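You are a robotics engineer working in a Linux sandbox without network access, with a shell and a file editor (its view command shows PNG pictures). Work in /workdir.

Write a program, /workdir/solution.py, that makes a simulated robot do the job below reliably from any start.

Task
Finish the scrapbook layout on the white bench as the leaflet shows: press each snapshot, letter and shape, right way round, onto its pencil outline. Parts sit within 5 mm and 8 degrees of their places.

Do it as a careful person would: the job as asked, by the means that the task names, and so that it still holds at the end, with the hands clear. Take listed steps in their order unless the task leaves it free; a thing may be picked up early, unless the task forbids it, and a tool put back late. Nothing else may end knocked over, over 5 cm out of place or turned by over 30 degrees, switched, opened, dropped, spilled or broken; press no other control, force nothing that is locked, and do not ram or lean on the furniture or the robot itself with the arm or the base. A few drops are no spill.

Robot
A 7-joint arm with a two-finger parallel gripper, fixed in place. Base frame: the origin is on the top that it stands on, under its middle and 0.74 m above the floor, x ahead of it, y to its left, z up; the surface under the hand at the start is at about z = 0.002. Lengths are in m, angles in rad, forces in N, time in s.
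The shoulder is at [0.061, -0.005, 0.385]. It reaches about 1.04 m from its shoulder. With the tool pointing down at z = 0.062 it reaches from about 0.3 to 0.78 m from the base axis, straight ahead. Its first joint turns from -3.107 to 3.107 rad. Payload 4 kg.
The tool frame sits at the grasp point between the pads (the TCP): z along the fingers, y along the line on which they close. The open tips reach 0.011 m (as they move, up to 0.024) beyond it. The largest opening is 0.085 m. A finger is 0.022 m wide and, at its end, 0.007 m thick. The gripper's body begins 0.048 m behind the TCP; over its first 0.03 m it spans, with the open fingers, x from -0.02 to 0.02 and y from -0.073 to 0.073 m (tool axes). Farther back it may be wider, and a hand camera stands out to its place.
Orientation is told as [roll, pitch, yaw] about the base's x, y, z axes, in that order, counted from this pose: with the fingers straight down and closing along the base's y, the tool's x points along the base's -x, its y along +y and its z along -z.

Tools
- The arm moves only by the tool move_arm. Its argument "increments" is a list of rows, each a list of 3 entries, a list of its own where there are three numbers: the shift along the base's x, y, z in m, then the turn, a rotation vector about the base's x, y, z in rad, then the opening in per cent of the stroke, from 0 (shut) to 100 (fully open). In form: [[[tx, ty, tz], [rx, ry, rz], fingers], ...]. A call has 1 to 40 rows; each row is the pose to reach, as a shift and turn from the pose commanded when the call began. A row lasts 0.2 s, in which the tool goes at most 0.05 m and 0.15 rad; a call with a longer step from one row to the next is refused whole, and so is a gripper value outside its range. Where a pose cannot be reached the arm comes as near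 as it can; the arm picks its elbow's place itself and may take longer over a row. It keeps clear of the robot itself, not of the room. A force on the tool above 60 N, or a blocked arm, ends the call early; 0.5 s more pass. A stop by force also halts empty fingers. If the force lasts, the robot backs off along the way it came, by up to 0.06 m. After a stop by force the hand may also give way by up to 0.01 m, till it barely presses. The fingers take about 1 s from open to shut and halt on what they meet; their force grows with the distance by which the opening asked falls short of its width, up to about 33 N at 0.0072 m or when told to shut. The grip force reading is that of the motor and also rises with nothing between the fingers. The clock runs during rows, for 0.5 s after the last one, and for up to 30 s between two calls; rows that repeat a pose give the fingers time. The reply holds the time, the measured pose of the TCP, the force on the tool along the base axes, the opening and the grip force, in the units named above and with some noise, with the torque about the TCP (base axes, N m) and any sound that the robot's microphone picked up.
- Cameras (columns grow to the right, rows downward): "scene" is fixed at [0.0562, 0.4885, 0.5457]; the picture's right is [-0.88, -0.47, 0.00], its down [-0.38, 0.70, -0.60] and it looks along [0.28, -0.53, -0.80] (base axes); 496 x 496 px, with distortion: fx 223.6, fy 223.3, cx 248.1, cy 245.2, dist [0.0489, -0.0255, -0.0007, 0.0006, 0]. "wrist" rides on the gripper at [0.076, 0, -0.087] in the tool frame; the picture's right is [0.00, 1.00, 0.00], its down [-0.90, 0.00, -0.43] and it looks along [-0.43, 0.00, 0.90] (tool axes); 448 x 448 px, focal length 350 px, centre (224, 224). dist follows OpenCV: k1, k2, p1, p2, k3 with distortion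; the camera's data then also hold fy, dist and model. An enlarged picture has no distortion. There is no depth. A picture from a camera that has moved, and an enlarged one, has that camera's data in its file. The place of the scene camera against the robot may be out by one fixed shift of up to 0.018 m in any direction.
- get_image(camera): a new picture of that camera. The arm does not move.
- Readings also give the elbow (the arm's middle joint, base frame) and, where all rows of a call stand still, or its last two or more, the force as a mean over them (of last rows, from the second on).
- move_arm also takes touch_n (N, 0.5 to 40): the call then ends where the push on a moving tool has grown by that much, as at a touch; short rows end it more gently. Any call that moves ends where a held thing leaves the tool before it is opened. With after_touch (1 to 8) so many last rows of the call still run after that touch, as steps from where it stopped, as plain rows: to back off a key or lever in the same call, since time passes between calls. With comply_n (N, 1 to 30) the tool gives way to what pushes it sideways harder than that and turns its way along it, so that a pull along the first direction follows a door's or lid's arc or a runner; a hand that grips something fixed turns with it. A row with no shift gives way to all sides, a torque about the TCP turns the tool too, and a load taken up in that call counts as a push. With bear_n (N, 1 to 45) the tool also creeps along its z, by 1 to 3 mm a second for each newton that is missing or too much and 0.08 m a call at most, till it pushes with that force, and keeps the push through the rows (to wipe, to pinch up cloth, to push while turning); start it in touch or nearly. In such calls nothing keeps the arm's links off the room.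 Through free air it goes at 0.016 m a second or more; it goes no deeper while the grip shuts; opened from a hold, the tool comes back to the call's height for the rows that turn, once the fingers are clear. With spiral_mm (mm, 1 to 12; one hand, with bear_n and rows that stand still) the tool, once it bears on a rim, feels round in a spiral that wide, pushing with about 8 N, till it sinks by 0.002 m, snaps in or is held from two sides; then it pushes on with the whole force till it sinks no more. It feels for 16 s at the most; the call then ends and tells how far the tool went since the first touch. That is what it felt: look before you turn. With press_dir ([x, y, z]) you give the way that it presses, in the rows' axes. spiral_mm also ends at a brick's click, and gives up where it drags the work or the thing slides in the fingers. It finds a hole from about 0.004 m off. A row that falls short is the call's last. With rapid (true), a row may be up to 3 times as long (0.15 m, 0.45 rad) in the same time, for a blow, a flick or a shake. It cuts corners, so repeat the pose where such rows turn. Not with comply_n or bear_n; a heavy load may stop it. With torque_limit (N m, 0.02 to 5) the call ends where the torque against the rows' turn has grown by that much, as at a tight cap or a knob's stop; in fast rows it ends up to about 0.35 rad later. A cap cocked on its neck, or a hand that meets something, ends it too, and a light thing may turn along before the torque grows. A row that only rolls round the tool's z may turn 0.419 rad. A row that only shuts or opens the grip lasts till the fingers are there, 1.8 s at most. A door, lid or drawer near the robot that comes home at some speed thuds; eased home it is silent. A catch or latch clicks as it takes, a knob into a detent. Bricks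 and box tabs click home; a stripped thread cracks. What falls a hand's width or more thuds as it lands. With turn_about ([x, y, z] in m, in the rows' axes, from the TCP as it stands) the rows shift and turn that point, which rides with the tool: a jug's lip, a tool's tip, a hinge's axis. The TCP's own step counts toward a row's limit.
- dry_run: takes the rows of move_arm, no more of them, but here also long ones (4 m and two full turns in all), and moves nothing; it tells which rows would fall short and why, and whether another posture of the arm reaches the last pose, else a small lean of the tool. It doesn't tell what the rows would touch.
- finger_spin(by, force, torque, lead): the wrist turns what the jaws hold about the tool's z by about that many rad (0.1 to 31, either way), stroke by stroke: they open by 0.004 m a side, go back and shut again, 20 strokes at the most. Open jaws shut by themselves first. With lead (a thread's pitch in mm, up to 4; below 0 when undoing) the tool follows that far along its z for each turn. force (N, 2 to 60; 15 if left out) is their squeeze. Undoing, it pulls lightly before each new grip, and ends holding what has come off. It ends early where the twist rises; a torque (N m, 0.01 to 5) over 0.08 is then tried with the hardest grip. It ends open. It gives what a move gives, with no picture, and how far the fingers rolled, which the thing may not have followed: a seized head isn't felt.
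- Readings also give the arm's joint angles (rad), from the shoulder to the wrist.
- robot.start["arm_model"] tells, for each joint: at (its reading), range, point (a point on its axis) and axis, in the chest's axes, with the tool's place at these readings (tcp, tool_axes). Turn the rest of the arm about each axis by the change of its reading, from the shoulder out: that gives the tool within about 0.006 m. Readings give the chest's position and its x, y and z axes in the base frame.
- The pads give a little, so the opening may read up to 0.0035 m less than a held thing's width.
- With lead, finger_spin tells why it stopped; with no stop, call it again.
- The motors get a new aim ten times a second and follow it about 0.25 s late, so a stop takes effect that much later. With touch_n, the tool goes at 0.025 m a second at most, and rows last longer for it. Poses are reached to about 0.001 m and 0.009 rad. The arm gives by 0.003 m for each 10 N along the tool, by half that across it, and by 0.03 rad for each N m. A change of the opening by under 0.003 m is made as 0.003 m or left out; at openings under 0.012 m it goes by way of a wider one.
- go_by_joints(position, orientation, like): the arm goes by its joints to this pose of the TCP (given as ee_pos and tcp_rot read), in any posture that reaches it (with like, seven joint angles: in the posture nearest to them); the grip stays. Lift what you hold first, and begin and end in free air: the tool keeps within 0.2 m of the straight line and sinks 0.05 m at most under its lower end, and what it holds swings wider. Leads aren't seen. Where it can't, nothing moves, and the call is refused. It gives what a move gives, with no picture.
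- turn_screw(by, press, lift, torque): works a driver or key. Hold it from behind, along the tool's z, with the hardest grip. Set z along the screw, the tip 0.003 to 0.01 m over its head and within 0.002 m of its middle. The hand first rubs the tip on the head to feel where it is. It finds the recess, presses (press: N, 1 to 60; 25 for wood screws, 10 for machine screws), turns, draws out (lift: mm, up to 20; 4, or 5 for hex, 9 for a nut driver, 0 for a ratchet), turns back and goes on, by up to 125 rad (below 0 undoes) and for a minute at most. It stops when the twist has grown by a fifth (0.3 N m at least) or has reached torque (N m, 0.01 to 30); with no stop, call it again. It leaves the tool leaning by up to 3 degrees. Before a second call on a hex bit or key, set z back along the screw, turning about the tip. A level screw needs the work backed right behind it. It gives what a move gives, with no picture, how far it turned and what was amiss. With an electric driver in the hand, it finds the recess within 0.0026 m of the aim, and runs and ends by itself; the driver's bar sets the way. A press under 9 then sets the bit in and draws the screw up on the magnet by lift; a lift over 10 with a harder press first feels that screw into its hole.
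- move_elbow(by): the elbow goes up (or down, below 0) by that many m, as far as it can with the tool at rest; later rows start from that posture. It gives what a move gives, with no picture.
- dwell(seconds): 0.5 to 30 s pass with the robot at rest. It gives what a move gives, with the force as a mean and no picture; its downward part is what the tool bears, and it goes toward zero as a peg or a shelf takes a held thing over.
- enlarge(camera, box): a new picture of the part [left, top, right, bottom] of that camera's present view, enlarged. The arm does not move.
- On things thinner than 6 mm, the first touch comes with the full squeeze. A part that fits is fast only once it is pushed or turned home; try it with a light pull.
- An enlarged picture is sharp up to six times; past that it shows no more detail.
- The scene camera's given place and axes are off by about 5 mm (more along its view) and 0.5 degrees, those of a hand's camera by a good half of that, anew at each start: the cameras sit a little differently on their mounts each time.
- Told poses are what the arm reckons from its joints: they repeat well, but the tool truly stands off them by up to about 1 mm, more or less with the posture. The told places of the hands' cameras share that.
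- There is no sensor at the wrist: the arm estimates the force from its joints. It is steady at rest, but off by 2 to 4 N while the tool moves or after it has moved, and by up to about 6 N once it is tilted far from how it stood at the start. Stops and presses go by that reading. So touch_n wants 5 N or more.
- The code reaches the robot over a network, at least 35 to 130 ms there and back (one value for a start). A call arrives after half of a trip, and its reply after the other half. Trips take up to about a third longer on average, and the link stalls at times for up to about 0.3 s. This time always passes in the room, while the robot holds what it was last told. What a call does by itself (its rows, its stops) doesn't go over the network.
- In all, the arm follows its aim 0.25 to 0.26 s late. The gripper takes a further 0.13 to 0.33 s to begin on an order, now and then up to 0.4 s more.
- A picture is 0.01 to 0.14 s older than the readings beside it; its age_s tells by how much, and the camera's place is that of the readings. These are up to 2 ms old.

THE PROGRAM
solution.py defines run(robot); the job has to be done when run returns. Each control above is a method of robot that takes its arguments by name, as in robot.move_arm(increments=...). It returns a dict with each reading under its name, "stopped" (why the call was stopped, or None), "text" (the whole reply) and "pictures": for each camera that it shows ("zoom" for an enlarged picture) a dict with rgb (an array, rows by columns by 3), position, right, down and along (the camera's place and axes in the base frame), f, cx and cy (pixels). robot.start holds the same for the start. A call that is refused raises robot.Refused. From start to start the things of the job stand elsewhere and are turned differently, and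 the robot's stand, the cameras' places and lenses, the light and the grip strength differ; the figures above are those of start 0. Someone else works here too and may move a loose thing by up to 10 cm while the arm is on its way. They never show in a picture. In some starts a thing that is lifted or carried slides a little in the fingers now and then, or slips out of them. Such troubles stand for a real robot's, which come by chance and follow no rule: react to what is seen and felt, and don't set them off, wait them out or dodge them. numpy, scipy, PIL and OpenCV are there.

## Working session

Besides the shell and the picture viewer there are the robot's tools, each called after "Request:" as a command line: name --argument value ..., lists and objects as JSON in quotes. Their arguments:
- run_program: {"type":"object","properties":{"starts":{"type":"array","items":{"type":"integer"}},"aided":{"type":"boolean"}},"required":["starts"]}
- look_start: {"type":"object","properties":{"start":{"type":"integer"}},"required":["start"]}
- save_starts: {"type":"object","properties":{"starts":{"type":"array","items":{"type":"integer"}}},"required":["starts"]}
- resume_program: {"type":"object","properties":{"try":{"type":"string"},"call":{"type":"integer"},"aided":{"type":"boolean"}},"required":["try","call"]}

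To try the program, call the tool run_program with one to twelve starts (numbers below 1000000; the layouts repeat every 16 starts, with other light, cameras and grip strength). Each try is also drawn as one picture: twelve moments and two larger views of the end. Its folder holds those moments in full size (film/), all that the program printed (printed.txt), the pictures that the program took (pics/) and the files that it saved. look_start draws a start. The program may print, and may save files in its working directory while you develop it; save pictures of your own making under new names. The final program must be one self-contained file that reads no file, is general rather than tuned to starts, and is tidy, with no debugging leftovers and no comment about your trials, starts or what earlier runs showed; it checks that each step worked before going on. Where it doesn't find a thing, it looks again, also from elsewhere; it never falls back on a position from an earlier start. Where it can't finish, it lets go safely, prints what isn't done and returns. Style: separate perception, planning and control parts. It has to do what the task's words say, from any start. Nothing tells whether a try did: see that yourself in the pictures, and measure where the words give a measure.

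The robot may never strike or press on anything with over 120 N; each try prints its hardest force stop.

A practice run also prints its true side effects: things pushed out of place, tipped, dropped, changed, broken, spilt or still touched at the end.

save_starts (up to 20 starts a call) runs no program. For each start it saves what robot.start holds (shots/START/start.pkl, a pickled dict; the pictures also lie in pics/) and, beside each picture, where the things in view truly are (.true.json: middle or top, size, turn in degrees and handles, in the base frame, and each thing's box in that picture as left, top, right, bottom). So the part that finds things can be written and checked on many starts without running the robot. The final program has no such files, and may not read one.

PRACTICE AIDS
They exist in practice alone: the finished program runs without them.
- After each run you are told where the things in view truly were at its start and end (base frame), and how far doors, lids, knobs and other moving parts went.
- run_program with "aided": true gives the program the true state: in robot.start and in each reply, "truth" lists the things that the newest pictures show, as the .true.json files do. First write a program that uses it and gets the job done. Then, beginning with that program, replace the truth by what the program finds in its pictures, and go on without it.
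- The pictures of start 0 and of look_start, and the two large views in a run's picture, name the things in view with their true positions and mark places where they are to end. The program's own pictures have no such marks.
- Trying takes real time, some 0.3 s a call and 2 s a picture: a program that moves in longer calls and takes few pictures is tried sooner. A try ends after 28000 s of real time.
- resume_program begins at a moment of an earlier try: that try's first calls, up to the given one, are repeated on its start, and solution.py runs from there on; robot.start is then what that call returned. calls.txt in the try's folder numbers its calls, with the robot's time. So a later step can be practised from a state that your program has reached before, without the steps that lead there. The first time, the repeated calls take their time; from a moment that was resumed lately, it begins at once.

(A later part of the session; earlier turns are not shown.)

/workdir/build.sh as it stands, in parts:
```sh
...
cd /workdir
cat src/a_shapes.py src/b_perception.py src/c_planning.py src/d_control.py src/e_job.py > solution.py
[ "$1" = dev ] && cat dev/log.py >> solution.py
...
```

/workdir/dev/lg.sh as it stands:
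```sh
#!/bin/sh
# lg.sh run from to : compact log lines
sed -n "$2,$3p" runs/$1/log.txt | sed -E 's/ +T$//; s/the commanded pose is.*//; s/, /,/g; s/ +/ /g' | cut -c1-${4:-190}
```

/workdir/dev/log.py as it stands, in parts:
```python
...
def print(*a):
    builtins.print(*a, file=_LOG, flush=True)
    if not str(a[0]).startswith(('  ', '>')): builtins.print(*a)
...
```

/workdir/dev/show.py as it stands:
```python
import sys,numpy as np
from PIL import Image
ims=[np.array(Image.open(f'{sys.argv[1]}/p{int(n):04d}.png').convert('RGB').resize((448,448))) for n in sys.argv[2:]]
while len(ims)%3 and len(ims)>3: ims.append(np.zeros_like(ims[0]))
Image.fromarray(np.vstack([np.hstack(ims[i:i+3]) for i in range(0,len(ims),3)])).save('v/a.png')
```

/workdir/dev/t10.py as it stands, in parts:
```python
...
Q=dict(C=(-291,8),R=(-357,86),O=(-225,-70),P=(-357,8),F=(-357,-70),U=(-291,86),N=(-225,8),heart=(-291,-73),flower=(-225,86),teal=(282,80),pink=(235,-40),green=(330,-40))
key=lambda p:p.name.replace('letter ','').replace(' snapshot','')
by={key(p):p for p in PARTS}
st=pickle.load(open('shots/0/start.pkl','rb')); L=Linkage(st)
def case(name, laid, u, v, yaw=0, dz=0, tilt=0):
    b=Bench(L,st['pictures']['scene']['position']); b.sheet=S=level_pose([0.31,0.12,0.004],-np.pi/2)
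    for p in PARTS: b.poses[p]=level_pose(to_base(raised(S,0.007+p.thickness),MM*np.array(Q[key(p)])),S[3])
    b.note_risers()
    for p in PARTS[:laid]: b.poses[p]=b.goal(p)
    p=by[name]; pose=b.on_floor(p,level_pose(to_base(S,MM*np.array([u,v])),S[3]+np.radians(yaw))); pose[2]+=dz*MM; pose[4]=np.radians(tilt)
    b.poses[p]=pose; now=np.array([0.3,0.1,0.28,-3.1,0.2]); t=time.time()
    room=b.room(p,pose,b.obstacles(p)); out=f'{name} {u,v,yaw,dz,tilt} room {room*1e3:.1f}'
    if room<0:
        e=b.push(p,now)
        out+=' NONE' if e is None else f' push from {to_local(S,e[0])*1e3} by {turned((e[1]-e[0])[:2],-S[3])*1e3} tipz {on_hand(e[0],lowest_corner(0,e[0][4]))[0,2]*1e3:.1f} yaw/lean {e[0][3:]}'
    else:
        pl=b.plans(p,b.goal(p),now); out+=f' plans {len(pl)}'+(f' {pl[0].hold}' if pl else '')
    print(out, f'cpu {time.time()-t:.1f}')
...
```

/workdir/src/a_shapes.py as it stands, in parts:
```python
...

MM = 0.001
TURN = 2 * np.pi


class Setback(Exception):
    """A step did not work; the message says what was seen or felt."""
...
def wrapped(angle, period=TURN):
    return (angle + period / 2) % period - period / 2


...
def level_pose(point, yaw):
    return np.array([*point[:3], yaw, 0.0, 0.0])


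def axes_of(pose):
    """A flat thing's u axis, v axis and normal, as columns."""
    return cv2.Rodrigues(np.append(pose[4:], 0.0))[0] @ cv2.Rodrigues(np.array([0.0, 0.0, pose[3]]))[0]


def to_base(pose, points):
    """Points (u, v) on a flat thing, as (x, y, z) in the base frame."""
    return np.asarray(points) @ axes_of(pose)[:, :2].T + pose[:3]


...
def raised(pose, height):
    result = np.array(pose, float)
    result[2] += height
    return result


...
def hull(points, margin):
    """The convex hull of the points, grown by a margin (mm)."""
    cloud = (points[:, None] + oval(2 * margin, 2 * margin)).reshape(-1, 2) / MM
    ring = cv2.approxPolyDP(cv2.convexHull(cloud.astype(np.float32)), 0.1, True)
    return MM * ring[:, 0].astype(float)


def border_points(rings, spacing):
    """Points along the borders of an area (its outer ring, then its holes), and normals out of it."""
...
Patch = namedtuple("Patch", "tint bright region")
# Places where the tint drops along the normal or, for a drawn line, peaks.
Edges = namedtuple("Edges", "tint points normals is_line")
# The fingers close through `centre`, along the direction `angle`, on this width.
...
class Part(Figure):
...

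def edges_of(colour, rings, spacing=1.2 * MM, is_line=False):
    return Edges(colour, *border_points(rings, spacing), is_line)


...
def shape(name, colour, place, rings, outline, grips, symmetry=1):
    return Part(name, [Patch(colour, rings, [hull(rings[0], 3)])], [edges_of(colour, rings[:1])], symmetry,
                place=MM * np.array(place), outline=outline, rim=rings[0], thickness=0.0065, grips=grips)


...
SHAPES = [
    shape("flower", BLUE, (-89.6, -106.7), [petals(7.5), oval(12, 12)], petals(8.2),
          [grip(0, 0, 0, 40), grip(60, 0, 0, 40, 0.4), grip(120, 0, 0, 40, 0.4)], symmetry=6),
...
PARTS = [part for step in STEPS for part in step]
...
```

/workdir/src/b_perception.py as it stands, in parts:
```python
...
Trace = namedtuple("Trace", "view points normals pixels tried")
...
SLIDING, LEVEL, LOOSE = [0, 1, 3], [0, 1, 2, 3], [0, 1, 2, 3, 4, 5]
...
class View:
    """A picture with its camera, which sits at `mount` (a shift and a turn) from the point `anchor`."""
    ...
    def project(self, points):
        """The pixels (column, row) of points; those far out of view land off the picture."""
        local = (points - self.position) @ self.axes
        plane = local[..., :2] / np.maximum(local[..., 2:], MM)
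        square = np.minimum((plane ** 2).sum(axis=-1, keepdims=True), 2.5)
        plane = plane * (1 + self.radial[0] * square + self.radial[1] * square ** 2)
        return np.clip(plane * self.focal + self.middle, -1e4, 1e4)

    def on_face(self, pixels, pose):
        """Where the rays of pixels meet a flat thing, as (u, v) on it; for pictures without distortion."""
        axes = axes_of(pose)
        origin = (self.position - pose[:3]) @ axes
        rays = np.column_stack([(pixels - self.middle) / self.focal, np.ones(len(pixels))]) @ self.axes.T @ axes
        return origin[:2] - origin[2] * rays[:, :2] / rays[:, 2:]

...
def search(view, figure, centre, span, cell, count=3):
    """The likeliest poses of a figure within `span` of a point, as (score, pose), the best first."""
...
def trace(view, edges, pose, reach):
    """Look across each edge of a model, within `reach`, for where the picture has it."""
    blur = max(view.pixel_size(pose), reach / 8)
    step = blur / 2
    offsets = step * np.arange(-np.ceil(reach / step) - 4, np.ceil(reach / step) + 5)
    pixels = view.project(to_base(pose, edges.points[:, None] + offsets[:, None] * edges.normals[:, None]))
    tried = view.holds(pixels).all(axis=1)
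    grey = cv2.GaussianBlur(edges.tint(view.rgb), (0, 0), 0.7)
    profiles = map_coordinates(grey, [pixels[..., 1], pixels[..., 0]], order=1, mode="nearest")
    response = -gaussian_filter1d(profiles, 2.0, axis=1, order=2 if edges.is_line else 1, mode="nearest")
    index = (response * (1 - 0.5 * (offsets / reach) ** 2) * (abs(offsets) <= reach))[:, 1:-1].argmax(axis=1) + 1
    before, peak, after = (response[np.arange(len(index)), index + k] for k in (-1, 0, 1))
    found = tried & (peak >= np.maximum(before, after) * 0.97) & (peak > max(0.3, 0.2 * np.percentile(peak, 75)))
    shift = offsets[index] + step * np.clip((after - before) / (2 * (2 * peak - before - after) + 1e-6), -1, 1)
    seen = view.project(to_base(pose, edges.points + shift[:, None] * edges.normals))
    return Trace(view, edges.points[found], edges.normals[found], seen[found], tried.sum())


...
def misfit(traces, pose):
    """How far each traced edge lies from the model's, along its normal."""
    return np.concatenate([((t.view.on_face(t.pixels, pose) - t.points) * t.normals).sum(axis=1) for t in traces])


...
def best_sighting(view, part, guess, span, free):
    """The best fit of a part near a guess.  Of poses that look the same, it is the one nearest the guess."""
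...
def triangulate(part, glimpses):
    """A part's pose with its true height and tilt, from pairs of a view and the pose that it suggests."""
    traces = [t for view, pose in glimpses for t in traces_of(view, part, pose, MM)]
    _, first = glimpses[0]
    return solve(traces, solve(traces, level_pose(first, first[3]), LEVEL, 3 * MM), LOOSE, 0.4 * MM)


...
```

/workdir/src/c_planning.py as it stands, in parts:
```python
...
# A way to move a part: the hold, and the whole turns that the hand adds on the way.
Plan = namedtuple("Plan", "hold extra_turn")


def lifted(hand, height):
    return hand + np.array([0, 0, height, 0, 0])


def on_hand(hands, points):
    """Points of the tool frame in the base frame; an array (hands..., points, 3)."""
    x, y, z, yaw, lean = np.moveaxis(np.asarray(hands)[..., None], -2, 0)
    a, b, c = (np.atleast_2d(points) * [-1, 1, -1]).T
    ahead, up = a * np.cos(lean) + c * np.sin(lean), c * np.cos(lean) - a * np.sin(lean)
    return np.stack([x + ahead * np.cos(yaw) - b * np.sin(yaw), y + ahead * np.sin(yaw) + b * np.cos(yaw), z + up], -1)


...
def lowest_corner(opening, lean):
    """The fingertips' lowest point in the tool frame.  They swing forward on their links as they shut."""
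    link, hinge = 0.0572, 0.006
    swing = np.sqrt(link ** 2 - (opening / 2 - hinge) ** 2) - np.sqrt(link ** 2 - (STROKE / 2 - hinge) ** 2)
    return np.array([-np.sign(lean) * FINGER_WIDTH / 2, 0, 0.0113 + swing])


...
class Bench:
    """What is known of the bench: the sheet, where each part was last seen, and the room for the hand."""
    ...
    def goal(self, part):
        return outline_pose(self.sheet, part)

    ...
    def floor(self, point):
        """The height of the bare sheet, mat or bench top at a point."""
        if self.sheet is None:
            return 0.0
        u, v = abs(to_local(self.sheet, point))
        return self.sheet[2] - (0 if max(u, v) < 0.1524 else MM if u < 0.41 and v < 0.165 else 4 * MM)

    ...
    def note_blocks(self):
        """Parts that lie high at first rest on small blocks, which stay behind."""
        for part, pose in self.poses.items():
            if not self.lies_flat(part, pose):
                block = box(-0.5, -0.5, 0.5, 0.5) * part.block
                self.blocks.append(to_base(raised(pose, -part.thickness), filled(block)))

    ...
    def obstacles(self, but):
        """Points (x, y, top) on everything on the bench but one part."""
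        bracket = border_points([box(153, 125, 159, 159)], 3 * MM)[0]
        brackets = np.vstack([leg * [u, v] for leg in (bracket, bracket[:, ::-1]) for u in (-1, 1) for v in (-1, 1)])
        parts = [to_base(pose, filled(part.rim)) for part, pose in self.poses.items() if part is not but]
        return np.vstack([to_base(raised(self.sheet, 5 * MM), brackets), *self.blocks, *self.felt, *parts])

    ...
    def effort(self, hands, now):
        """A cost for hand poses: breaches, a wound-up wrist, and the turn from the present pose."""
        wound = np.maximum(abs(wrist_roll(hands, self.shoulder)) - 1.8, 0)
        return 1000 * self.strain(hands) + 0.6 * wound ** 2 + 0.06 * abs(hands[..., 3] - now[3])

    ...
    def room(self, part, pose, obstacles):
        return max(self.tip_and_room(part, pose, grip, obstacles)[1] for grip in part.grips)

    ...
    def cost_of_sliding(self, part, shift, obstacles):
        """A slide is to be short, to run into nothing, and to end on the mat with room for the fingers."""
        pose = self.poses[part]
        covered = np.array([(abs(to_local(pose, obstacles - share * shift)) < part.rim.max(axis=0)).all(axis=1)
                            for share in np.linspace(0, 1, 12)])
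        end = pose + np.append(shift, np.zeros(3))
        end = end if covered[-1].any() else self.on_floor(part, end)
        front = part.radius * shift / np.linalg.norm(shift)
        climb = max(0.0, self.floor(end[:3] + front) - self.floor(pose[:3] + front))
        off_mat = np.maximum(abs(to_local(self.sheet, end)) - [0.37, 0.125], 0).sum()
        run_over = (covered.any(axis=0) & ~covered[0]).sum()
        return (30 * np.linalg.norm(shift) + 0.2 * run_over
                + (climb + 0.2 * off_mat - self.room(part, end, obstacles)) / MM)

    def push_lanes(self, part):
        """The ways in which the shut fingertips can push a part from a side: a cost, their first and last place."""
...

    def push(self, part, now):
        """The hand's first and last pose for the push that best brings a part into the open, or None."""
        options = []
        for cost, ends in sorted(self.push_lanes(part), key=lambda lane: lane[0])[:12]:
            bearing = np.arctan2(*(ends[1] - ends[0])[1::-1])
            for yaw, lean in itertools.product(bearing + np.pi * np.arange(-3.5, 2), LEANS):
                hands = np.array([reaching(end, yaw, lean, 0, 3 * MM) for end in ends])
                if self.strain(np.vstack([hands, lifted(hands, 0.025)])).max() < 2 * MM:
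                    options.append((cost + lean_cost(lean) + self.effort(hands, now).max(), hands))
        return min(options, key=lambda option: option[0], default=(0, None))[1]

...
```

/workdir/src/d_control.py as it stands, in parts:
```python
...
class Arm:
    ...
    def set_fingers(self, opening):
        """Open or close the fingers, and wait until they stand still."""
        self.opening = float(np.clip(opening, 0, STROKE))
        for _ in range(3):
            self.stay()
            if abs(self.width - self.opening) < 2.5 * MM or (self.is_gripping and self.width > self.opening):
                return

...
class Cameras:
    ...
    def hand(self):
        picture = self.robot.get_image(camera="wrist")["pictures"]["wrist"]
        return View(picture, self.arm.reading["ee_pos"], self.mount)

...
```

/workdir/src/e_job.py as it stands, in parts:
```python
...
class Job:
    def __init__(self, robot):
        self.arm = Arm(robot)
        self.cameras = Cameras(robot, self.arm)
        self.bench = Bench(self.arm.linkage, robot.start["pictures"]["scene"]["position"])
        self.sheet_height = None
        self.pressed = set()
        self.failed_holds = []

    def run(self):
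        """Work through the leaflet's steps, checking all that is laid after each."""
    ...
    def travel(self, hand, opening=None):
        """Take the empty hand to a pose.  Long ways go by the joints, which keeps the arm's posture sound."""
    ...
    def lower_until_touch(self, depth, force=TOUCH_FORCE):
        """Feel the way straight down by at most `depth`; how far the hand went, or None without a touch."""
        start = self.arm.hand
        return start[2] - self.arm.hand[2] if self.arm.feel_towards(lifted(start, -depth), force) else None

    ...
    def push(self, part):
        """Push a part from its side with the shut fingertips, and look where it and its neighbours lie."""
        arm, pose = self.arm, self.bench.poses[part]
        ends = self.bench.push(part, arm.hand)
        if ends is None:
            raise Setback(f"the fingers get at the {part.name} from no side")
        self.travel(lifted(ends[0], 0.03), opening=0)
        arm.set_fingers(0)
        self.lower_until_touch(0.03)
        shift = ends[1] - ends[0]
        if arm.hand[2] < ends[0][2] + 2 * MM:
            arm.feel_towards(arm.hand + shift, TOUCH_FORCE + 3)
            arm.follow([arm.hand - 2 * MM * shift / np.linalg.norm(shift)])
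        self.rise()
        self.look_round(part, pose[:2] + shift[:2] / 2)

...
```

```bash
cd /workdir && python3 - <<'E'
def sub(f, a, b):
    s = open(f).read(); assert s.count(a) == 1, (f, a, s.count(a)); open(f, 'w').write(s.replace(a, b))
A, C, E = 'src/a_shapes.py', 'src/c_planning.py', 'src/e_job.py'
sub(C, '''        """A slide is to be short, to run into nothing, and to end on the mat with room for the fingers."""''',
       '''        """A slide is to be short, not uphill, to run into nothing, and to end on the mat with room for the fingers."""''')
sub(C, """        climb = max(0.0, self.floor(end[:3] + front) - self.floor(pose[:3] + front))
""", """        climb = max(0.0, self.floor(end[:3] + front) - self.floor(pose[:3] + front), -front @ axes_of(pose)[:, 2] * 3)
""")
sub(C, '''    def push(self, part, now):
        """The hand's first and last pose for the push that best brings a part into the open, or None."""
        options = []
        for cost, ends in sorted(self.push_lanes(part), key=lambda lane: lane[0])[:12]:
''', '''    def push(self, part, now, tried):
        """The hand's first and last pose for the push that best brings a part into the open, or None.

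        It shuns the points `tried`, at which earlier pushes began.
        """
        lanes = [(cost + sum(4 for point in tried if np.linalg.norm((point - ends[0])[:2]) < 7 * MM), ends)
                 for cost, ends in self.push_lanes(part)]
        options = []
        for cost, ends in sorted(lanes, key=lambda lane: lane[0])[:12]:
''')
sub(E, """        ends = self.bench.push(part, arm.hand)
        if ends is None:
            raise Setback(f"the fingers get at the {part.name} from no side")
""", """        ends = self.bench.push(part, arm.hand, self.tried_pushes)
        if ends is None:
            raise Setback(f"the fingers get at the {part.name} from no side")
        self.tried_pushes.append(on_hand(ends[0], lowest_corner(0, 0))[0])
""")
sub(E, """        self.failed_holds = []
""", """        self.failed_holds = []
        self.tried_pushes = []
""")
E
sed -i 's/note_risers/note_blocks/' dev/t4.py dev/t10.py; cat dev/t10.py
```

```text
import time,pickle
exec(open('solution.py').read().split('# ---- development')[0])
np.set_printoptions(precision=3,suppress=True,linewidth=200)
Q=dict(C=(-291,8),R=(-357,86),O=(-225,-70),P=(-357,8),F=(-357,-70),U=(-291,86),N=(-225,8),heart=(-291,-73),flower=(-225,86),teal=(282,80),pink=(235,-40),green=(330,-40))
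key=lambda p:p.name.replace('letter ','').replace(' snapshot','')
by={key(p):p for p in PARTS}
st=pickle.load(open('shots/0/start.pkl','rb')); L=Linkage(st)
def case(name, laid, u, v, yaw=0, dz=0, tilt=0):
    b=Bench(L,st['pictures']['scene']['position']); b.sheet=S=level_pose([0.31,0.12,0.004],-np.pi/2)
    for p in PARTS: b.poses[p]=level_pose(to_base(raised(S,0.007+p.thickness),MM*np.array(Q[key(p)])),S[3])
    b.note_blocks()
    for p in PARTS[:laid]: b.poses[p]=b.goal(p)
    p=by[name]; pose=b.on_floor(p,level_pose(to_base(S,MM*np.array([u,v])),S[3]+np.radians(yaw))); pose[2]+=dz*MM; pose[4]=np.radians(tilt)
    b.poses[p]=pose; now=np.array([0.3,0.1,0.28,-3.1,0.2]); t=time.time()
    room=b.room(p,pose,b.obstacles(p)); out=f'{name} {u,v,yaw,dz,tilt} room {room*1e3:.1f}'
    if room<0:
        e=b.push(p,now)
        out+=' NONE' if e is None else f' push from {to_local(S,e[0])*1e3} by {turned((e[1]-e[0])[:2],-S[3])*1e3} tipz {on_hand(e[0],lowest_corner(0,e[0][4]))[0,2]*1e3:.1f} yaw/lean {e[0][3:]}'
    else:
        pl=b.plans(p,b.goal(p),now); out+=f' plans {len(pl)}'+(f' {pl[0].hold}' if pl else '')
    print(out, f'cpu {time.time()-t:.1f}')
case('U',8,3,-67,18); case('pink',1,150,-26); case('pink',1,25,-4); case('pink',1,45,-7,0,3.5,-7); case('pink',1,45,-7,0,3.5,7)
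case('pink',1,130,-20,0,3.5,7);case('pink',1,130,-20,0,3.5,-7); case('pink',1,88,-14,0,6); case('green',0,199,-34,0,4.5,10); case('green',0,300,-34,0,4.5,-10); case('teal',2,44,40,0,6); case('teal',2,-60,5)
case('R',5,-60,70,10); case('U',8,44,-20,0,4,0); case('F',9,45,-66,0); case('C',6,-100,66,30)
```

```bash
cd /workdir && python3 - <<'E'
def sub(f, a, b):
    s = open(f).read(); assert s.count(a) == 1, (f, a, s.count(a)); open(f, 'w').write(s.replace(a, b))
A, C, E = 'src/a_shapes.py', 'src/c_planning.py', 'src/e_job.py'
sub(C, '''Plan = namedtuple("Plan", "hold extra_turn")
''', '''Plan = namedtuple("Plan", "hold extra_turn")
# A push from the side: where the shut fingertips come down, and the hand's first and last pose.
Push = namedtuple("Push", "point first last")
''')
sub(C, '''        """The hand's first and last pose for the push that best brings a part into the open, or None.

        It shuns the points `tried`, at which earlier pushes began.
        """
        lanes = [(cost + sum(4 for point in tried if np.linalg.norm((point - ends[0])[:2]) < 7 * MM), ends)
''', '''        """The push that best brings a part into the open and is unlike those tried, or None."""
        lanes = [(cost + sum(4 for push in tried if np.linalg.norm(push.point - ends[0]) < 7 * MM), ends)
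''')
sub(C, "self.effort(hands, now).max(), hands))", "self.effort(hands, now).max(), Push(ends[0], *hands)))")
sub(E, '''        ends = self.bench.push(part, arm.hand, self.tried_pushes)
        if ends is None:
            raise Setback(f"the fingers get at the {part.name} from no side")
        self.tried_pushes.append(on_hand(ends[0], lowest_corner(0, 0))[0])
        self.travel(lifted(ends[0], 0.03), opening=0)
        arm.set_fingers(0)
        self.lower_until_touch(0.03)
        shift = ends[1] - ends[0]
        if arm.hand[2] < ends[0][2] + 2 * MM:
''', '''        push = self.bench.push(part, arm.hand, self.tried_pushes)
        if push is None:
            raise Setback(f"the fingers get at the {part.name} from no side")
        self.tried_pushes.append(push)
        self.travel(lifted(push.first, 0.03), opening=0)
        arm.set_fingers(0)
        self.lower_until_touch(0.03)
        shift = push.last - push.first
        if arm.hand[2] < push.first[2] + 2 * MM:
''')
sub('dev/t10.py', "e=b.push(p,now)", "e=b.push(p,now,[]); e=e and e[1:]")
E
cat >> dev/t10.py <<'E'
def seq(name, laid, pose, n=5):
    b=Bench(L,st['pictures']['scene']['position']); b.sheet=S=level_pose([0.31,0.12,0.004],-np.pi/2)
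    for p in PARTS: b.poses[p]=level_pose(to_base(raised(S,0.007+p.thickness),MM*np.array(Q[key(p)])),S[3])
    b.note_blocks()
    for p in PARTS[:laid]: b.poses[p]=b.goal(p)
    p=by[name]; b.poses[p]=np.array(pose); tried=[]; print(name, 'room', b.room(p,b.poses[p],b.obstacles(p)))
    for i in range(n):
        e=b.push(p,np.array([0.3,0.1,0.28,-3.1,0.2]),tried); tried.append(e); print('  ',e.point*1e3,(e.last-e.first)[:2]*1e3,e.first[3:])
seq('green',0,[0.2915,-0.156,0.0186,4.7143,0.3405,0.0062])
seq('heart',11,[0.3197,0.2492,0.0085,5.432,-0.1036,-0.1085])
seq('heart',11,[0.3268,0.2238,0.0142,4.8548,-0.147,-0.0582],2)
E
./build.sh dev; python3 dev/t10.py 2>&1 | cut -c1-170
```

```text
1637 solution.py
U (3, -67, 18, 0, 0) room -3.7 push from [ 29.667 -57.167] by [-27.581  -8.961] tipz 5.0 yaw/lean [-2.827 -0.2  ] cpu 0.4
pink (150, -26, 0, 0, 0) room -6.0 push from [150.  27.] by [ -0. -19.] tipz 5.0 yaw/lean [-1.571  0.   ] cpu 0.5
pink (25, -4, 0, 0, 0) room -7.0 push from [25. 49.] by [ -0. -44.] tipz 5.0 yaw/lean [-1.571  0.   ] cpu 0.6
pink (45, -7, 0, 3.5, -7) room -4.6 push from [45. 46.] by [ -0. -44.] tipz 5.0 yaw/lean [-1.571  0.   ] cpu 0.6
pink (45, -7, 0, 3.5, 7) room -4.6 push from [45. 46.] by [ -0. -44.] tipz 5.0 yaw/lean [-1.571  0.   ] cpu 0.5
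pink (130, -20, 0, 3.5, 7) room -5.6 push from [130.  33.] by [ -0. -29.] tipz 5.0 yaw/lean [-1.571  0.   ] cpu 0.6
pink (130, -20, 0, 3.5, -7) room -5.6 push from [130.  33.] by [ -0. -29.] tipz 5.0 yaw/lean [-1.571  0.   ] cpu 0.6
pink (88, -14, 0, 6, 0) room 3.0 plans 15 Hold(grip=Grip(angle=np.float64(0.0), centre=array([0., 0.]), width=0.056, penalty=0.0), twist=np.float64(-1.5707963267948966), 
green (199, -34, 0, 4.5, 10) room -6.0 push from [191.336 -87.   ] by [ 0. 44.] tipz 4.0 yaw/lean [-1.571  0.4  ] cpu 0.4
green (300, -34, 0, 4.5, -10) room -5.0 push from [300.  19.] by [ -0. -59.] tipz 4.0 yaw/lean [-4.712  0.   ] cpu 0.5
teal (44, 40, 0, 6, 0) room 3.0 plans 38 Hold(grip=Grip(angle=np.float64(0.0), centre=array([0., 0.]), width=0.056, penalty=0.0), twist=np.float64(-1.5707963267948966), l
teal (-60, 5, 0, 0, 0) room -4.0 push from [-60. -48.] by [ 0. 44.] tipz 5.0 yaw/lean [-1.571  0.   ] cpu 0.6
R (-60, 70, 10, 0, 0) room 3.0 plans 0 cpu 0.0
U (44, -20, 0, 4, 0) room 3.0 plans 4 Hold(grip=Grip(angle=np.float64(1.5707963267948966), centre=array([0., 0.]), width=0.04, penalty=0.0), twist=np.float64(-3.141592653
F (45, -66, 0, 0, 0) room 3.0 plans 5 Hold(grip=Grip(angle=np.float64(1.5707963267948966), centre=array([-0.004,  0.   ]), width=0.04, penalty=0.0), twist=np.float64(-3.1
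C (-100, 66, 30, 0, 0) room -1.4 push from [-70.426  71.527] by [-16.454  -9.5  ] tipz 5.0 yaw/lean [-2.618  0.   ] cpu 0.4
green room -0.006571514024634078
   [ 238.501 -156.14     4.   ] [19.     0.036] [-1.569  0.1  ]
   [ 238.509 -165.565    4.   ] [19.     0.036] [-4.71 -0.1 ]
   [ 238.501 -156.14     4.   ] [19.     0.036] [-1.569  0.1  ]
   [ 238.509 -165.565    4.   ] [19.     0.036] [-4.71 -0.1 ]
   [ 238.492 -146.714   18.   ] [19.     0.036] [-1.569  0.2  ]
heart room -0.00555427482128713
   [340.22  267.204   5.   ] [-14.289 -12.523] [-3.993  0.   ]
   [333.71  274.647   5.   ] [-14.289 -12.523] [-3.993  0.   ]
   [340.22  267.204   5.   ] [-14.289 -12.523] [-3.993  0.   ]
   [333.71  274.647   5.   ] [-14.289 -12.523] [-3.993  0.   ]
   [340.22  267.204   5.   ] [-14.289 -12.523] [-3.993  0.   ]
heart room -0.005753804215381353
   [331.514 190.49   11.   ] [-6.245 43.555] [-2.999  0.   ]
   [341.402 191.936  11.   ] [-6.245 43.555] [-2.999  0.   ]
```

```bash
cd /workdir && grep -h -E "triang (heart|flower)" runs/016_*/log.txt runs/019_*/log.txt runs/02[02]_start{6,11,13,14}/log.txt 2>/dev/null | grep "tilt 0$" | sed -E 's/ +/ /g; s/\[ /[/g' | awk '{print $2,$3,$4,$5,$10,$12,$13,$14,$15}' | sort | uniq | awk '$5>3.5' | head -30;  grep -h -E "triang (heart|flower)" runs/016_*/log.txt runs/019_*/log.txt runs/02[02]_start{6,11,13,14}/log.txt 2>/dev/null | grep -c "tilt 0$"; n=$(grep -n "DROP heart" runs/022_start13/log.txt | cut -d: -f1); dev/lg.sh 022_start13 $n $((n+60)) 150 | grep -E "pic|heart"
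```

```text
flower [0.2351 0.247 0.0089 6.8 [0.1 0. -3.1 -0.3]
flower [0.241 0.2366 0.0081 7.6 [-0. -0.4 -3.9 0.4]
flower [0.3829 0.0629 0.0091 5.7 [0.9 -0.1 -2.9 0.1]
flower [0.3953 0.345 0.0164 tiltdeg err [-0.7 -0. -2.6
flower [0.3954 0.3449 0.0175 tiltdeg err [-0.6 -0.1 -1.5
flower [0.3955 0.3448 0.0176 tiltdeg err [-0.5 -0.2 -1.4
flower [0.3957 0.3449 0.0168 4.5 [-0.3 -0.1 -2.2 -0.4]
flower [0.3962 0.3454 0.0172 tiltdeg err [0.2 0.4 -1.8
flower [0.3964 0.3448 0.0167 5.3 [0.4 -0.2 -2.3 -0.3]
flower [0.3967 0.3446 0.0172 tiltdeg err [0.7 -0.4 -1.8
heart [0.2368 0.411 0.017 tiltdeg err [-0.2 0. -1.
heart [0.2373 0.4107 0.0168 tiltdeg err [0.3 -0.3 -1.2
heart [0.2373 0.4108 0.0182 tiltdeg err [0.3 -0.2 0.2
heart [0.2375 0.4106 0.0175 tiltdeg err [-0.5 -0.4 -0.5
heart [0.2375 0.4111 0.0173 tiltdeg err [0.5 0.1 -0.7
heart [0.257 0.372 0.0071 10.9 [-0. 0. -2.9 0.1]
heart [0.2586 0.2171 0.0094 4.4 [0.6 0.1 -1.6 -0.2]
heart [0.2746 0.2197 0.0092 7.5 [0.6 -0.3 -1.8 0.4]
heart [0.2859 0.2269 0.0086 7.0 [0.9 -0.1 -2.4 0.7]
heart [0.2978 0.2341 0.0095 6.7 [0.8 0.1 -1.5 0.1]
heart [0.3079 0.2417 0.0091 tiltdeg err [0.9 -0.3 -1.9
heart [0.3197 0.2492 0.0085 8.6 [0.7 -0.8 -2.5 0.2]
heart [0.3268 0.2238 0.0142 9.1 [0.8 -0.2 -2.8 0.2]
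heart [0.3424 0.1838 0.0145 9.0 [-0.6 -0.2 -2.5 -0.1]
heart [0.411 0.0227 0.0101 4.0 [-1. -0.3 -0.9 0.3]
95
DROP heart 16 [-95. 22.]
 #890 pic get_image
 #891 pic enlarge
 sight6 heart [ 0.3272 0.2234 0.019 4.8486 -0.0723 0.0305] like 0.98 share 1.00 dguess [-0.5 -0.7 5. 8.1] err [ 1.2 -0.6 2. -0.2] tilt 0
 #894 pic get_image
 #895 pic enlarge
 sight6 heart [ 0.3245 0.2294 0.0272 4.8546 -0.0213 -0.1009] like 0.96 share 0.82 dguess [-2.8 6. 8.2 0.3] err [-1.5 5.4 10.2 0.2] tilt 0
 triang heart [ 0.3268 0.2238 0.0142 4.8548 -0.147 -0.0582] tiltdeg 9.1 err [ 0.8 -0.2 -2.8 0.2] tilt 0
 #898 pic get_image
While laying the heart: dropped for the test
> lay heart
> push heart
 #910 pic get_image
 #911 pic enlarge
 sight6 heart [ 0.32 0.2491 0.0128 5.4257 -0.0008 -0.064 ] like 0.96 share 1.00 dguess [-0.1 0. -1.2 32.7] err [ 1. -0.9 1.8 -0.1] tilt 0
 #914 pic get_image
 #915 pic enlarge
 sight6 heart [ 0.3154 0.2534 0.0211 5.4245 -0.0499 -0.0439] like 0.94 share 0.84 dguess [-4.6 4.3 8.3 -0.1] err [-3.6 3.4 10.1 -0.2] tilt 0
 triang heart [ 0.3197 0.2492 0.0085 5.432 -0.1036 -0.1085] tiltdeg 8.6 err [ 0.7 -0.8 -2.5 0.2] tilt 0
 #918 pic get_image
 #919 pic enlarge
 #922 pic get_image
 #923 pic enlarge
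> push heart
```

```bash
cd /workdir && cat > dev/t12.py <<'E'
import sys,pickle,numpy as np,cv2,re,glob
src=sys.argv[1]
exec(''.join(open(f'/workdir/{src}/{f}').read() for f in ('a_shapes.py','b_perception.py')))
np.set_printoptions(precision=1,suppress=True,linewidth=200)
by={p.name:p for p in PARTS}
res={'heart':[],'flower':[]}; res3={'heart':[],'flower':[]}
nums=lambda s:np.array(s.split(),float)
for run in sys.argv[2:]:
    try: store={s[0]:s for s in pickle.load(open(f'{run}/store.pkl','rb'))}
    except Exception: continue
    def view(n):
        _,name,pics,last=store[n]; p=dict(list(pics.values())[0]); p['rgb']=cv2.imread(f'{run}/p{n:04d}.png')[...,::-1]
        return View(p,last['ee_pos'],mount)
    seen={'heart':[],'flower':[]}; carry=False
    for l in open(f'{run}/log.txt'):
        if m:=re.search(r'mount (\[.*?\])',l): mount=np.array(eval(m[1]))
        if m:=re.search(r'#(\d+) pic',l): n=int(m[1])
        if l.startswith('>'): stage=l.split()[1]
        if m:=re.search(r'sight6 (heart|flower) \[(.*?)\] like (\S+)',l):
            if float(m[3])>0.7: seen[m[1]].append((n,nums(m[2])))
        if (m:=re.search(r'sight3 (heart|flower) \[(.*?)\] like (\S+).*err \[(.*?)\] tilt 0\n',l)) and float(m[3])>0.7 and stage!='carry':
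            p=by[m[1]]; old=nums(m[2]); e=nums(m[4]); true=level_pose(old[:3]-e[:3]*MM-[0,0,0.001*(m[1]=='flower')],old[3]-np.radians(e[3]))
            s=best_sighting(view(n),p,true,0.012,SLIDING)
            res3[m[1]].append([*(s.pose-true)[:2]*1e3,np.degrees(s.pose[3]-true[3]),100*s.likeness,100*s.edge_share])
        if m:=re.search(r'triang (heart|flower) \[(.*?)\].*err \[(.*?)\] tilt 0\n',l):
            p=by[m[1]]; old=nums(m[2]); e=nums(m[3]); true=level_pose(old[:3]-e[:3]*MM,old[3]-np.radians(e[3]))
            gl=[]
            for k,pose in seen[m[1]][-2:]:
                v=view(k); s=best_sighting(v,p,level_pose([*true[:2],0.014],pose[3]),0.008,LOOSE); gl.append((v,s.pose))
            q=triangulate(p,gl)
            res[m[1]].append([*(q-true)[:3]*1e3,np.degrees(wrapped(q[3]-true[3],TURN/p.symmetry)),np.degrees(np.linalg.norm(q[4:])),100*s.likeness,100*s.edge_share])
for R in (res,res3):
  for k,r in R.items():
    r=np.array(r); print(k,len(r),'mean',r.mean(0),'sd',r.std(0),'min',r.min(0),'max',r.max(0))
E
R="runs/016_start* runs/020_start6 runs/019_start3 runs/022_start1[134]"; python3 dev/t12.py src $R
rm -rf src2; cp -r src src2; python3 - <<'E'
def sub(f, a, b):
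    s = open(f).read(); assert s.count(a) == 1, (f, a, s.count(a)); open(f, 'w').write(s.replace(a, b))
A, B = 'src2/a_shapes.py', 'src2/b_perception.py'
sub(A, '''    """Points (u, v) on a flat thing, as (x, y, z) in the base frame."""
    return np.asarray(points) @ axes_of(pose)[:, :2].T + pose[:3]''', '''    """Points (u, v) on a flat thing, or (u, v, height) off its face, as (x, y, z) in the base frame."""
    return np.asarray(points) @ axes_of(pose).T[:np.shape(points)[-1]] + pose[:3]''')
sub(A, '''# Places where the tint drops along the normal or, for a drawn line, peaks.
Edges = namedtuple("Edges", "tint points normals is_line")''', '''# Places where the tint drops along the normal or, for a drawn line, peaks.  Below them is a `wall` of the same colour.
Edges = namedtuple("Edges", "tint points normals is_line wall")''')
sub(A, '''def edges_of(colour, rings, spacing=1.2 * MM, is_line=False):
    return Edges(colour, *border_points(rings, spacing), is_line)''', '''def edges_of(colour, rings, spacing=1.2 * MM, is_line=False, wall=0.0):
    return Edges(colour, *border_points(rings, spacing), is_line, wall)''')
sub(A, "[edges_of(colour, rings[:1])], symmetry,", "[edges_of(colour, rings[:1], wall=0.006)], symmetry,")
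sub(B, '''    def on_face(self, pixels, pose):
        """Where the rays of pixels meet a flat thing, as (u, v) on it; for pictures without distortion."""''', '''    def on_face(self, pixels, pose, heights):
        """Where the rays of pixels come to heights off a flat thing, as (u, v); for pictures without distortion."""''')
sub(B, "origin[:2] - origin[2] * rays[:, :2] / rays[:, 2:]", "origin[:2] + (heights - origin[2]) * rays[:, :2] / rays[:, 2:]")
sub(B, '''    pixels = view.project(to_base(pose, edges.points[:, None] + offsets[:, None] * edges.normals[:, None]))
''', '''    camera = (view.position - pose[:3]) @ axes_of(pose)
    shows_wall = ((camera[:2] - edges.points) * edges.normals).sum(axis=1) > 0
    points, normals = np.column_stack([edges.points, -edges.wall * shows_wall]), np.pad(edges.normals, ((0, 0), (0, 1)))
    pixels = view.project(to_base(pose, points[:, None] + offsets[:, None] * normals[:, None]))
''')
sub(B, '''    seen = view.project(to_base(pose, edges.points + shift[:, None] * edges.normals))
    return Trace(view, edges.points[found],''', '''    seen = view.project(to_base(pose, points + shift[:, None] * normals))
    return Trace(view, points[found],''')
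sub(B, '''np.concatenate([((t.view.on_face(t.pixels, pose) - t.points) * t.normals).sum(axis=1) for t in traces])''',
 '''np.concatenate([((t.view.on_face(t.pixels, pose, t.points[:, 2:]) - t.points[:, :2]) * t.normals).sum(axis=1)
                           for t in traces])''')
E
python3 dev/t12.py src2 $R
```

```text
heart 31 mean [ 0.3 -0.3 -1.   0.1  3.1 94.9 92.5] sd [0.6 0.4 1.1 0.2 3.3 1.7 6.6] min [-1.2 -1.1 -2.9 -0.5  0.1 90.4 80.4] max [  1.    0.8   1.4   0.6  10.9  98.4 100. ]
flower 28 mean [ 0.1 -0.3 -1.8  0.   1.3 87.6 92.9] sd [ 0.5  0.5  0.8  0.2  2.1  4.  12.2] min [-0.9 -1.6 -3.8 -0.3  0.1 79.6 65. ] max [  0.9   1.    0.2   0.4   7.2  95.4 100. ]
heart 37 mean [ 0.2 -0.2  0.1 95.2 88. ] sd [ 0.6  0.4  0.3  1.1 13.5] min [-1.  -1.2 -0.6 93.6 61.8] max [  1.4   0.6   0.6  97.4 100. ]
flower 35 mean [ 0.2 -0.3 -0.  92.8 89.9] sd [ 0.6  0.5  0.2  3.5 11.2] min [-0.7 -1.3 -0.5 87.  67.5] max [  1.7   0.5   0.3  97.1 100. ]
heart 31 mean [ 0.3 -0.3 -0.4 -0.   1.8 94.  96.5] sd [0.6 0.4 0.8 0.2 1.  2.2 1.7] min [-1.2 -1.1 -2.  -0.5  0.1 90.  93.1] max [  1.2   0.7   2.7   0.4   4.8  97.1 100. ]
flower 28 mean [ 0.  -0.3 -1.3 -0.   1.6 86.3 86.4] sd [0.6 0.5 0.9 0.2 2.9 5.6 8.7] min [-1.2 -1.6 -2.9 -0.4  0.1 74.  60. ] max [ 0.9  0.9  1.   0.4 10.2 95.5 92.5]
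heart 37 mean [ 0.2 -0.2  0.2 94.9 82.5] sd [ 0.6  0.4  0.3  1.2 14.6] min [-1.1 -1.1 -0.4 91.7 57.8] max [ 1.4  0.7  0.5 97.1 98. ]
flower 35 mean [ 0.2 -0.4 -0.  92.7 75. ] sd [ 0.6  0.5  0.2  3.6 12.3] min [-0.8 -1.3 -0.5 87.  54.2] max [ 1.7  0.5  0.6 96.9 90. ]
```

```bash
cd /workdir && R="runs/016_start* runs/020_start6 runs/019_start3 runs/022_start1[134]"; python3 - <<'E'
def sub(f, a, b):
    s = open(f).read(); assert s.count(a) == 1, (f, a, s.count(a)); open(f, 'w').write(s.replace(a, b))
A, B = 'src2/a_shapes.py', 'src2/b_perception.py'
sub(A, '''    return Part(name, [Patch(colour, rings, [hull(rings[0], 3)])], [edges_of(colour, rings[:1], wall=0.006)], symmetry,
''', '''    """A foam shape of one colour.  In its notches one wall hides another, so only its outer edges are traced."""
    points, normals = border_points(rings[:1], MM)
    outer = ((normals @ points.T).max(axis=1) - (normals * points).sum(axis=1)) < DEPTH * MM
    edges = Edges(colour, points[outer], normals[outer], False, WALL)
    return Part(name, [Patch(colour, rings, [hull(rings[0], 3)])], [edges], symmetry,
''')
sub(A, "MM = 0.001\n", "MM = 0.001\nimport os; DEPTH=float(os.environ['D']); WALL=float(os.environ['W'])\n")
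E
for dw in "1 0.006" "3 0.006" "3 0.005"; do set -- $dw; echo $dw; D=$1 W=$2 python3 dev/t12.py src2 $R; done
```

```text
1 0.006
heart 31 mean [ 0.3 -0.3 -0.5 -0.   2.2 93.9 99.5] sd [0.6 0.4 0.7 0.3 0.9 2.3 0.9] min [-1.2 -1.1 -1.9 -0.5  0.6 89.8 96.5] max [  1.1   0.7   1.6   0.5   3.8  97.3 100. ]
flower 28 mean [ 0.  -0.3 -1.4 -0.1  2.1 86.4 98. ] sd [0.6 0.5 0.9 0.2 2.7 5.6 3.2] min [-1.2 -1.6 -2.9 -0.5  0.3 74.1 86.1] max [  0.9   0.9   0.8   0.4   9.9  95.5 100. ]
heart 37 mean [ 0.2 -0.2  0.3 95.  88.4] sd [ 0.6  0.4  0.4  1.2 11.4] min [-1.1 -1.1 -0.5 91.9 69.8] max [  1.3   0.7   1.2  97.1 100. ]
flower 35 mean [ 0.2 -0.3 -0.1 92.6 84.6] sd [ 0.6  0.5  0.2  3.5 15.2] min [-0.8 -1.3 -0.7 87.  61.1] max [  1.7   0.5   0.3  96.9 100. ]
3 0.006
heart 31 mean [ 0.3 -0.3 -0.5 -0.   2.1 93.9 99.6] sd [0.6 0.4 0.7 0.2 0.8 2.3 0.7] min [-1.2 -1.2 -1.9 -0.5  0.5 89.7 97.8] max [  1.1   0.7   1.6   0.4   3.5  97.3 100. ]
flower 28 mean [ 0.  -0.3 -1.4 -0.   1.9 86.2 97.1] sd [0.6 0.5 0.9 0.2 2.8 5.7 5.1] min [-1.2 -1.6 -2.9 -0.4  0.2 73.2 81.7] max [  0.9   0.8   0.9   0.5  10.1  95.5 100. ]
heart 37 mean [ 0.2 -0.2  0.2 95.  89. ] sd [ 0.6  0.4  0.4  1.2 10.9] min [-1.1 -1.1 -0.4 92.  71.1] max [  1.4   0.7   1.   97.1 100. ]
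flower 35 mean [ 0.2 -0.3 -0.  92.7 84.4] sd [ 0.6  0.5  0.2  3.6 14.5] min [-0.8 -1.4 -0.5 86.9 58.3] max [  1.7   0.5   0.3  96.9 100. ]
3 0.005
heart 31 mean [ 0.3 -0.3 -0.9 -0.1  3.6 94.2 98.7] sd [0.6 0.4 0.7 0.2 0.9 3.9 2.6] min [-1.3 -1.3 -2.4 -0.6  1.8 76.2 85.6] max [  1.1   0.8   1.4   0.4   6.1  97.7 100. ]
flower 28 mean [-0.  -0.2 -1.7 -0.1  3.4 86.  96.1] sd [0.6 0.5 0.9 0.3 2.  5.8 5.2] min [-1.1 -1.5 -3.4 -0.8  1.8 74.7 81.7] max [  0.8   1.    0.4   0.4   8.3  95.9 100. ]
heart 37 mean [ 0.1 -0.1  0.2 95.2 83. ] sd [0.6 0.5 0.4 1.1 7.9] min [-1.2 -1.1 -0.6 92.7 71.1] max [ 1.4  0.9  1.2 97.1 98.9]
flower 35 mean [ 0.2 -0.4 -0.  92.7 85.6] sd [ 0.6  0.6  0.2  3.6 12. ] min [-0.8 -1.5 -0.5 86.9 63.3] max [  1.8   0.5   0.4  97.  100. ]
```

```bash
cd /workdir && R="runs/016_start* runs/020_start6 runs/019_start3 runs/022_start1[134]"; sed -i 's/shape("flower", BLUE,/shape("flower", tint(*eval(os.environ["T"])),/' src2/a_shapes.py
for dw in "3 0.0065 0,-1,1" "3 0.0065 -0.3,-0.7,1"; do set -- $dw; echo $dw; T=$3 D=$1 W=$2 python3 dev/t12.py src2 $R; done
```

```text
3 0.0065 0,-1,1
heart 31 mean [ 0.3 -0.3 -0.3 -0.   1.8 93.2 99.6] sd [0.6 0.4 0.8 0.2 1.5 2.4 0.7] min [-1.2 -1.2 -1.7 -0.5  0.1 88.9 97.8] max [  1.3   0.7   2.9   0.4   7.7  96.8 100. ]
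flower 28 mean [ 0.1 -0.3 -1.3 -0.   1.3 87.5 98.9] sd [0.6 0.5 0.7 0.2 1.8 3.9 4. ] min [-1.4 -1.6 -2.7 -0.4  0.2 75.  81.7] max [  1.    0.8   0.9   0.5  10.2  92.2 100. ]
heart 37 mean [ 0.2 -0.2  0.2 94.7 88.3] sd [ 0.6  0.4  0.4  1.2 11.2] min [-1.1 -1.1 -0.5 91.9 70. ] max [  1.4   0.7   1.2  97.1 100. ]
flower 35 mean [ 0.2 -0.3 -0.  91.  86.1] sd [ 0.6  0.5  0.2  2.4 13.5] min [-0.9 -1.3 -0.5 83.5 63.3] max [  1.6   0.5   0.8  94.2 100. ]
3 0.0065 -0.3,-0.7,1
heart 31 mean [ 0.3 -0.3 -0.3 -0.   1.8 93.2 99.6] sd [0.6 0.4 0.8 0.2 1.5 2.4 0.7] min [-1.2 -1.2 -1.7 -0.5  0.1 88.9 97.8] max [  1.3   0.7   2.9   0.4   7.7  96.8 100. ]
flower 28 mean [ 0.  -0.3 -1.3 -0.   1.7 87.  98.1] sd [0.6 0.5 0.8 0.2 2.5 4.8 4.9] min [-1.4 -1.6 -2.7 -0.6  0.2 73.1 81.7] max [  1.    0.8   1.    0.5  10.6  93.2 100. ]
heart 37 mean [ 0.2 -0.2  0.2 94.7 88.3] sd [ 0.6  0.4  0.4  1.2 11.2] min [-1.1 -1.1 -0.5 91.9 70. ] max [  1.4   0.7   1.2  97.1 100. ]
flower 35 mean [ 0.2 -0.3 -0.  92.  84.6] sd [ 0.5  0.5  0.2  2.5 15.4] min [-0.8 -1.3 -0.5 85.7 55. ] max [  1.6   0.5   0.9  95.5 100. ]
```

```bash
cd /workdir && R="runs/016_start* runs/020_start6 runs/019_start3 runs/022_start1[134]"; sed -i 's|^            res\[m\[1\]\].append|            if np.linalg.norm(q[4:])>0.06: print(run,m[1],[k for k,_ in seen[m[1]][-2:]],np.degrees(q[4:]),[(np.round(1e3*(g[1]-true)[:3],1),np.degrees(g[1][4:]),1e3*(g[0].position-true[:3])) for g in gl])\n&|' dev/t12.py; T=0,-1,1 D=3 W=0.006 python3 dev/t12.py src2 $R | sed 's/array//g'
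```

```text
runs/022_start14 flower [488, 493] [-4.7 -8.3] [(([-0.5, -0.1, -2. ]), ([-0.5, -1.7]), ([-43.6,  23. , 377.5])), (([-2.,  1., -2.]), ([-4.8, -7.3]), ([ 99.3, -69. , 344.6]))]
runs/022_start14 heart [994, 998] [-2.2  2.8] [(([-0.8, -0.4,  2.9]), ([-2.8,  2.8]), ([ 14.5,  -3.5, 381.6])), (([-1.1,  0.1,  0.1]), ([-1.7, -3. ]), ([-107.1,  111. ,  348. ]))]
heart 31 mean [ 0.3 -0.3 -0.5 -0.   2.1 93.9 99.6] sd [0.6 0.4 0.7 0.2 0.8 2.3 0.7] min [-1.2 -1.2 -1.9 -0.5  0.5 89.7 97.8] max [  1.1   0.7   1.6   0.4   3.5  97.3 100. ]
flower 28 mean [ 0.1 -0.2 -1.5 -0.   1.2 88.2 98.9] sd [0.5 0.5 0.7 0.2 1.7 3.7 3.5] min [-1.3 -1.6 -2.9 -0.4  0.2 77.4 85. ] max [  0.9   0.9   0.7   0.5   9.5  92.7 100. ]
heart 37 mean [ 0.2 -0.2  0.2 95.  89. ] sd [ 0.6  0.4  0.4  1.2 10.9] min [-1.1 -1.1 -0.4 92.  71.1] max [  1.4   0.7   1.   97.1 100. ]
flower 35 mean [ 0.2 -0.4 -0.  91.1 88.7] sd [ 0.6  0.5  0.2  2.4 11.1] min [-0.9 -1.3 -0.5 83.8 65. ] max [  1.6   0.5   0.4  94.2 100. ]
```

```bash
cd /workdir && python3 dev/show.py runs/022_start14 488 493 994; grep -n -E "triang flower" runs/022_start14/log.txt | cut -c1-170
```

```text
80:    triang flower [ 0.3956  0.3452  0.0179  4.7121 -0.003   0.0032] tiltdeg 0.3 err [-0.4  0.2 -1.1 -0. ] tilt 0
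425:    triang flower [0.3955 0.3449 0.0177 4.7125 0.0014 0.0026] tiltdeg 0.2 err [-0.5 -0.1 -1.3  0. ] tilt 0
461:    triang flower [ 0.3953  0.3447  0.017   4.7128 -0.0021 -0.0012] tiltdeg 0.1 err [-0.7 -0.3 -2.   0. ] tilt 0
715:    triang flower [ 0.3954  0.345   0.0177  4.7129 -0.0045 -0.0034] tiltdeg 0.3 err [-0.6  0.  -1.3  0. ] tilt 0
1259:    triang flower [ 0.3318  0.2846  0.0106  4.6753 -0.0405 -0.0007] tiltdeg 2.3 err [-0.2 -0.4 -1.4 -0.1] tilt 2
```

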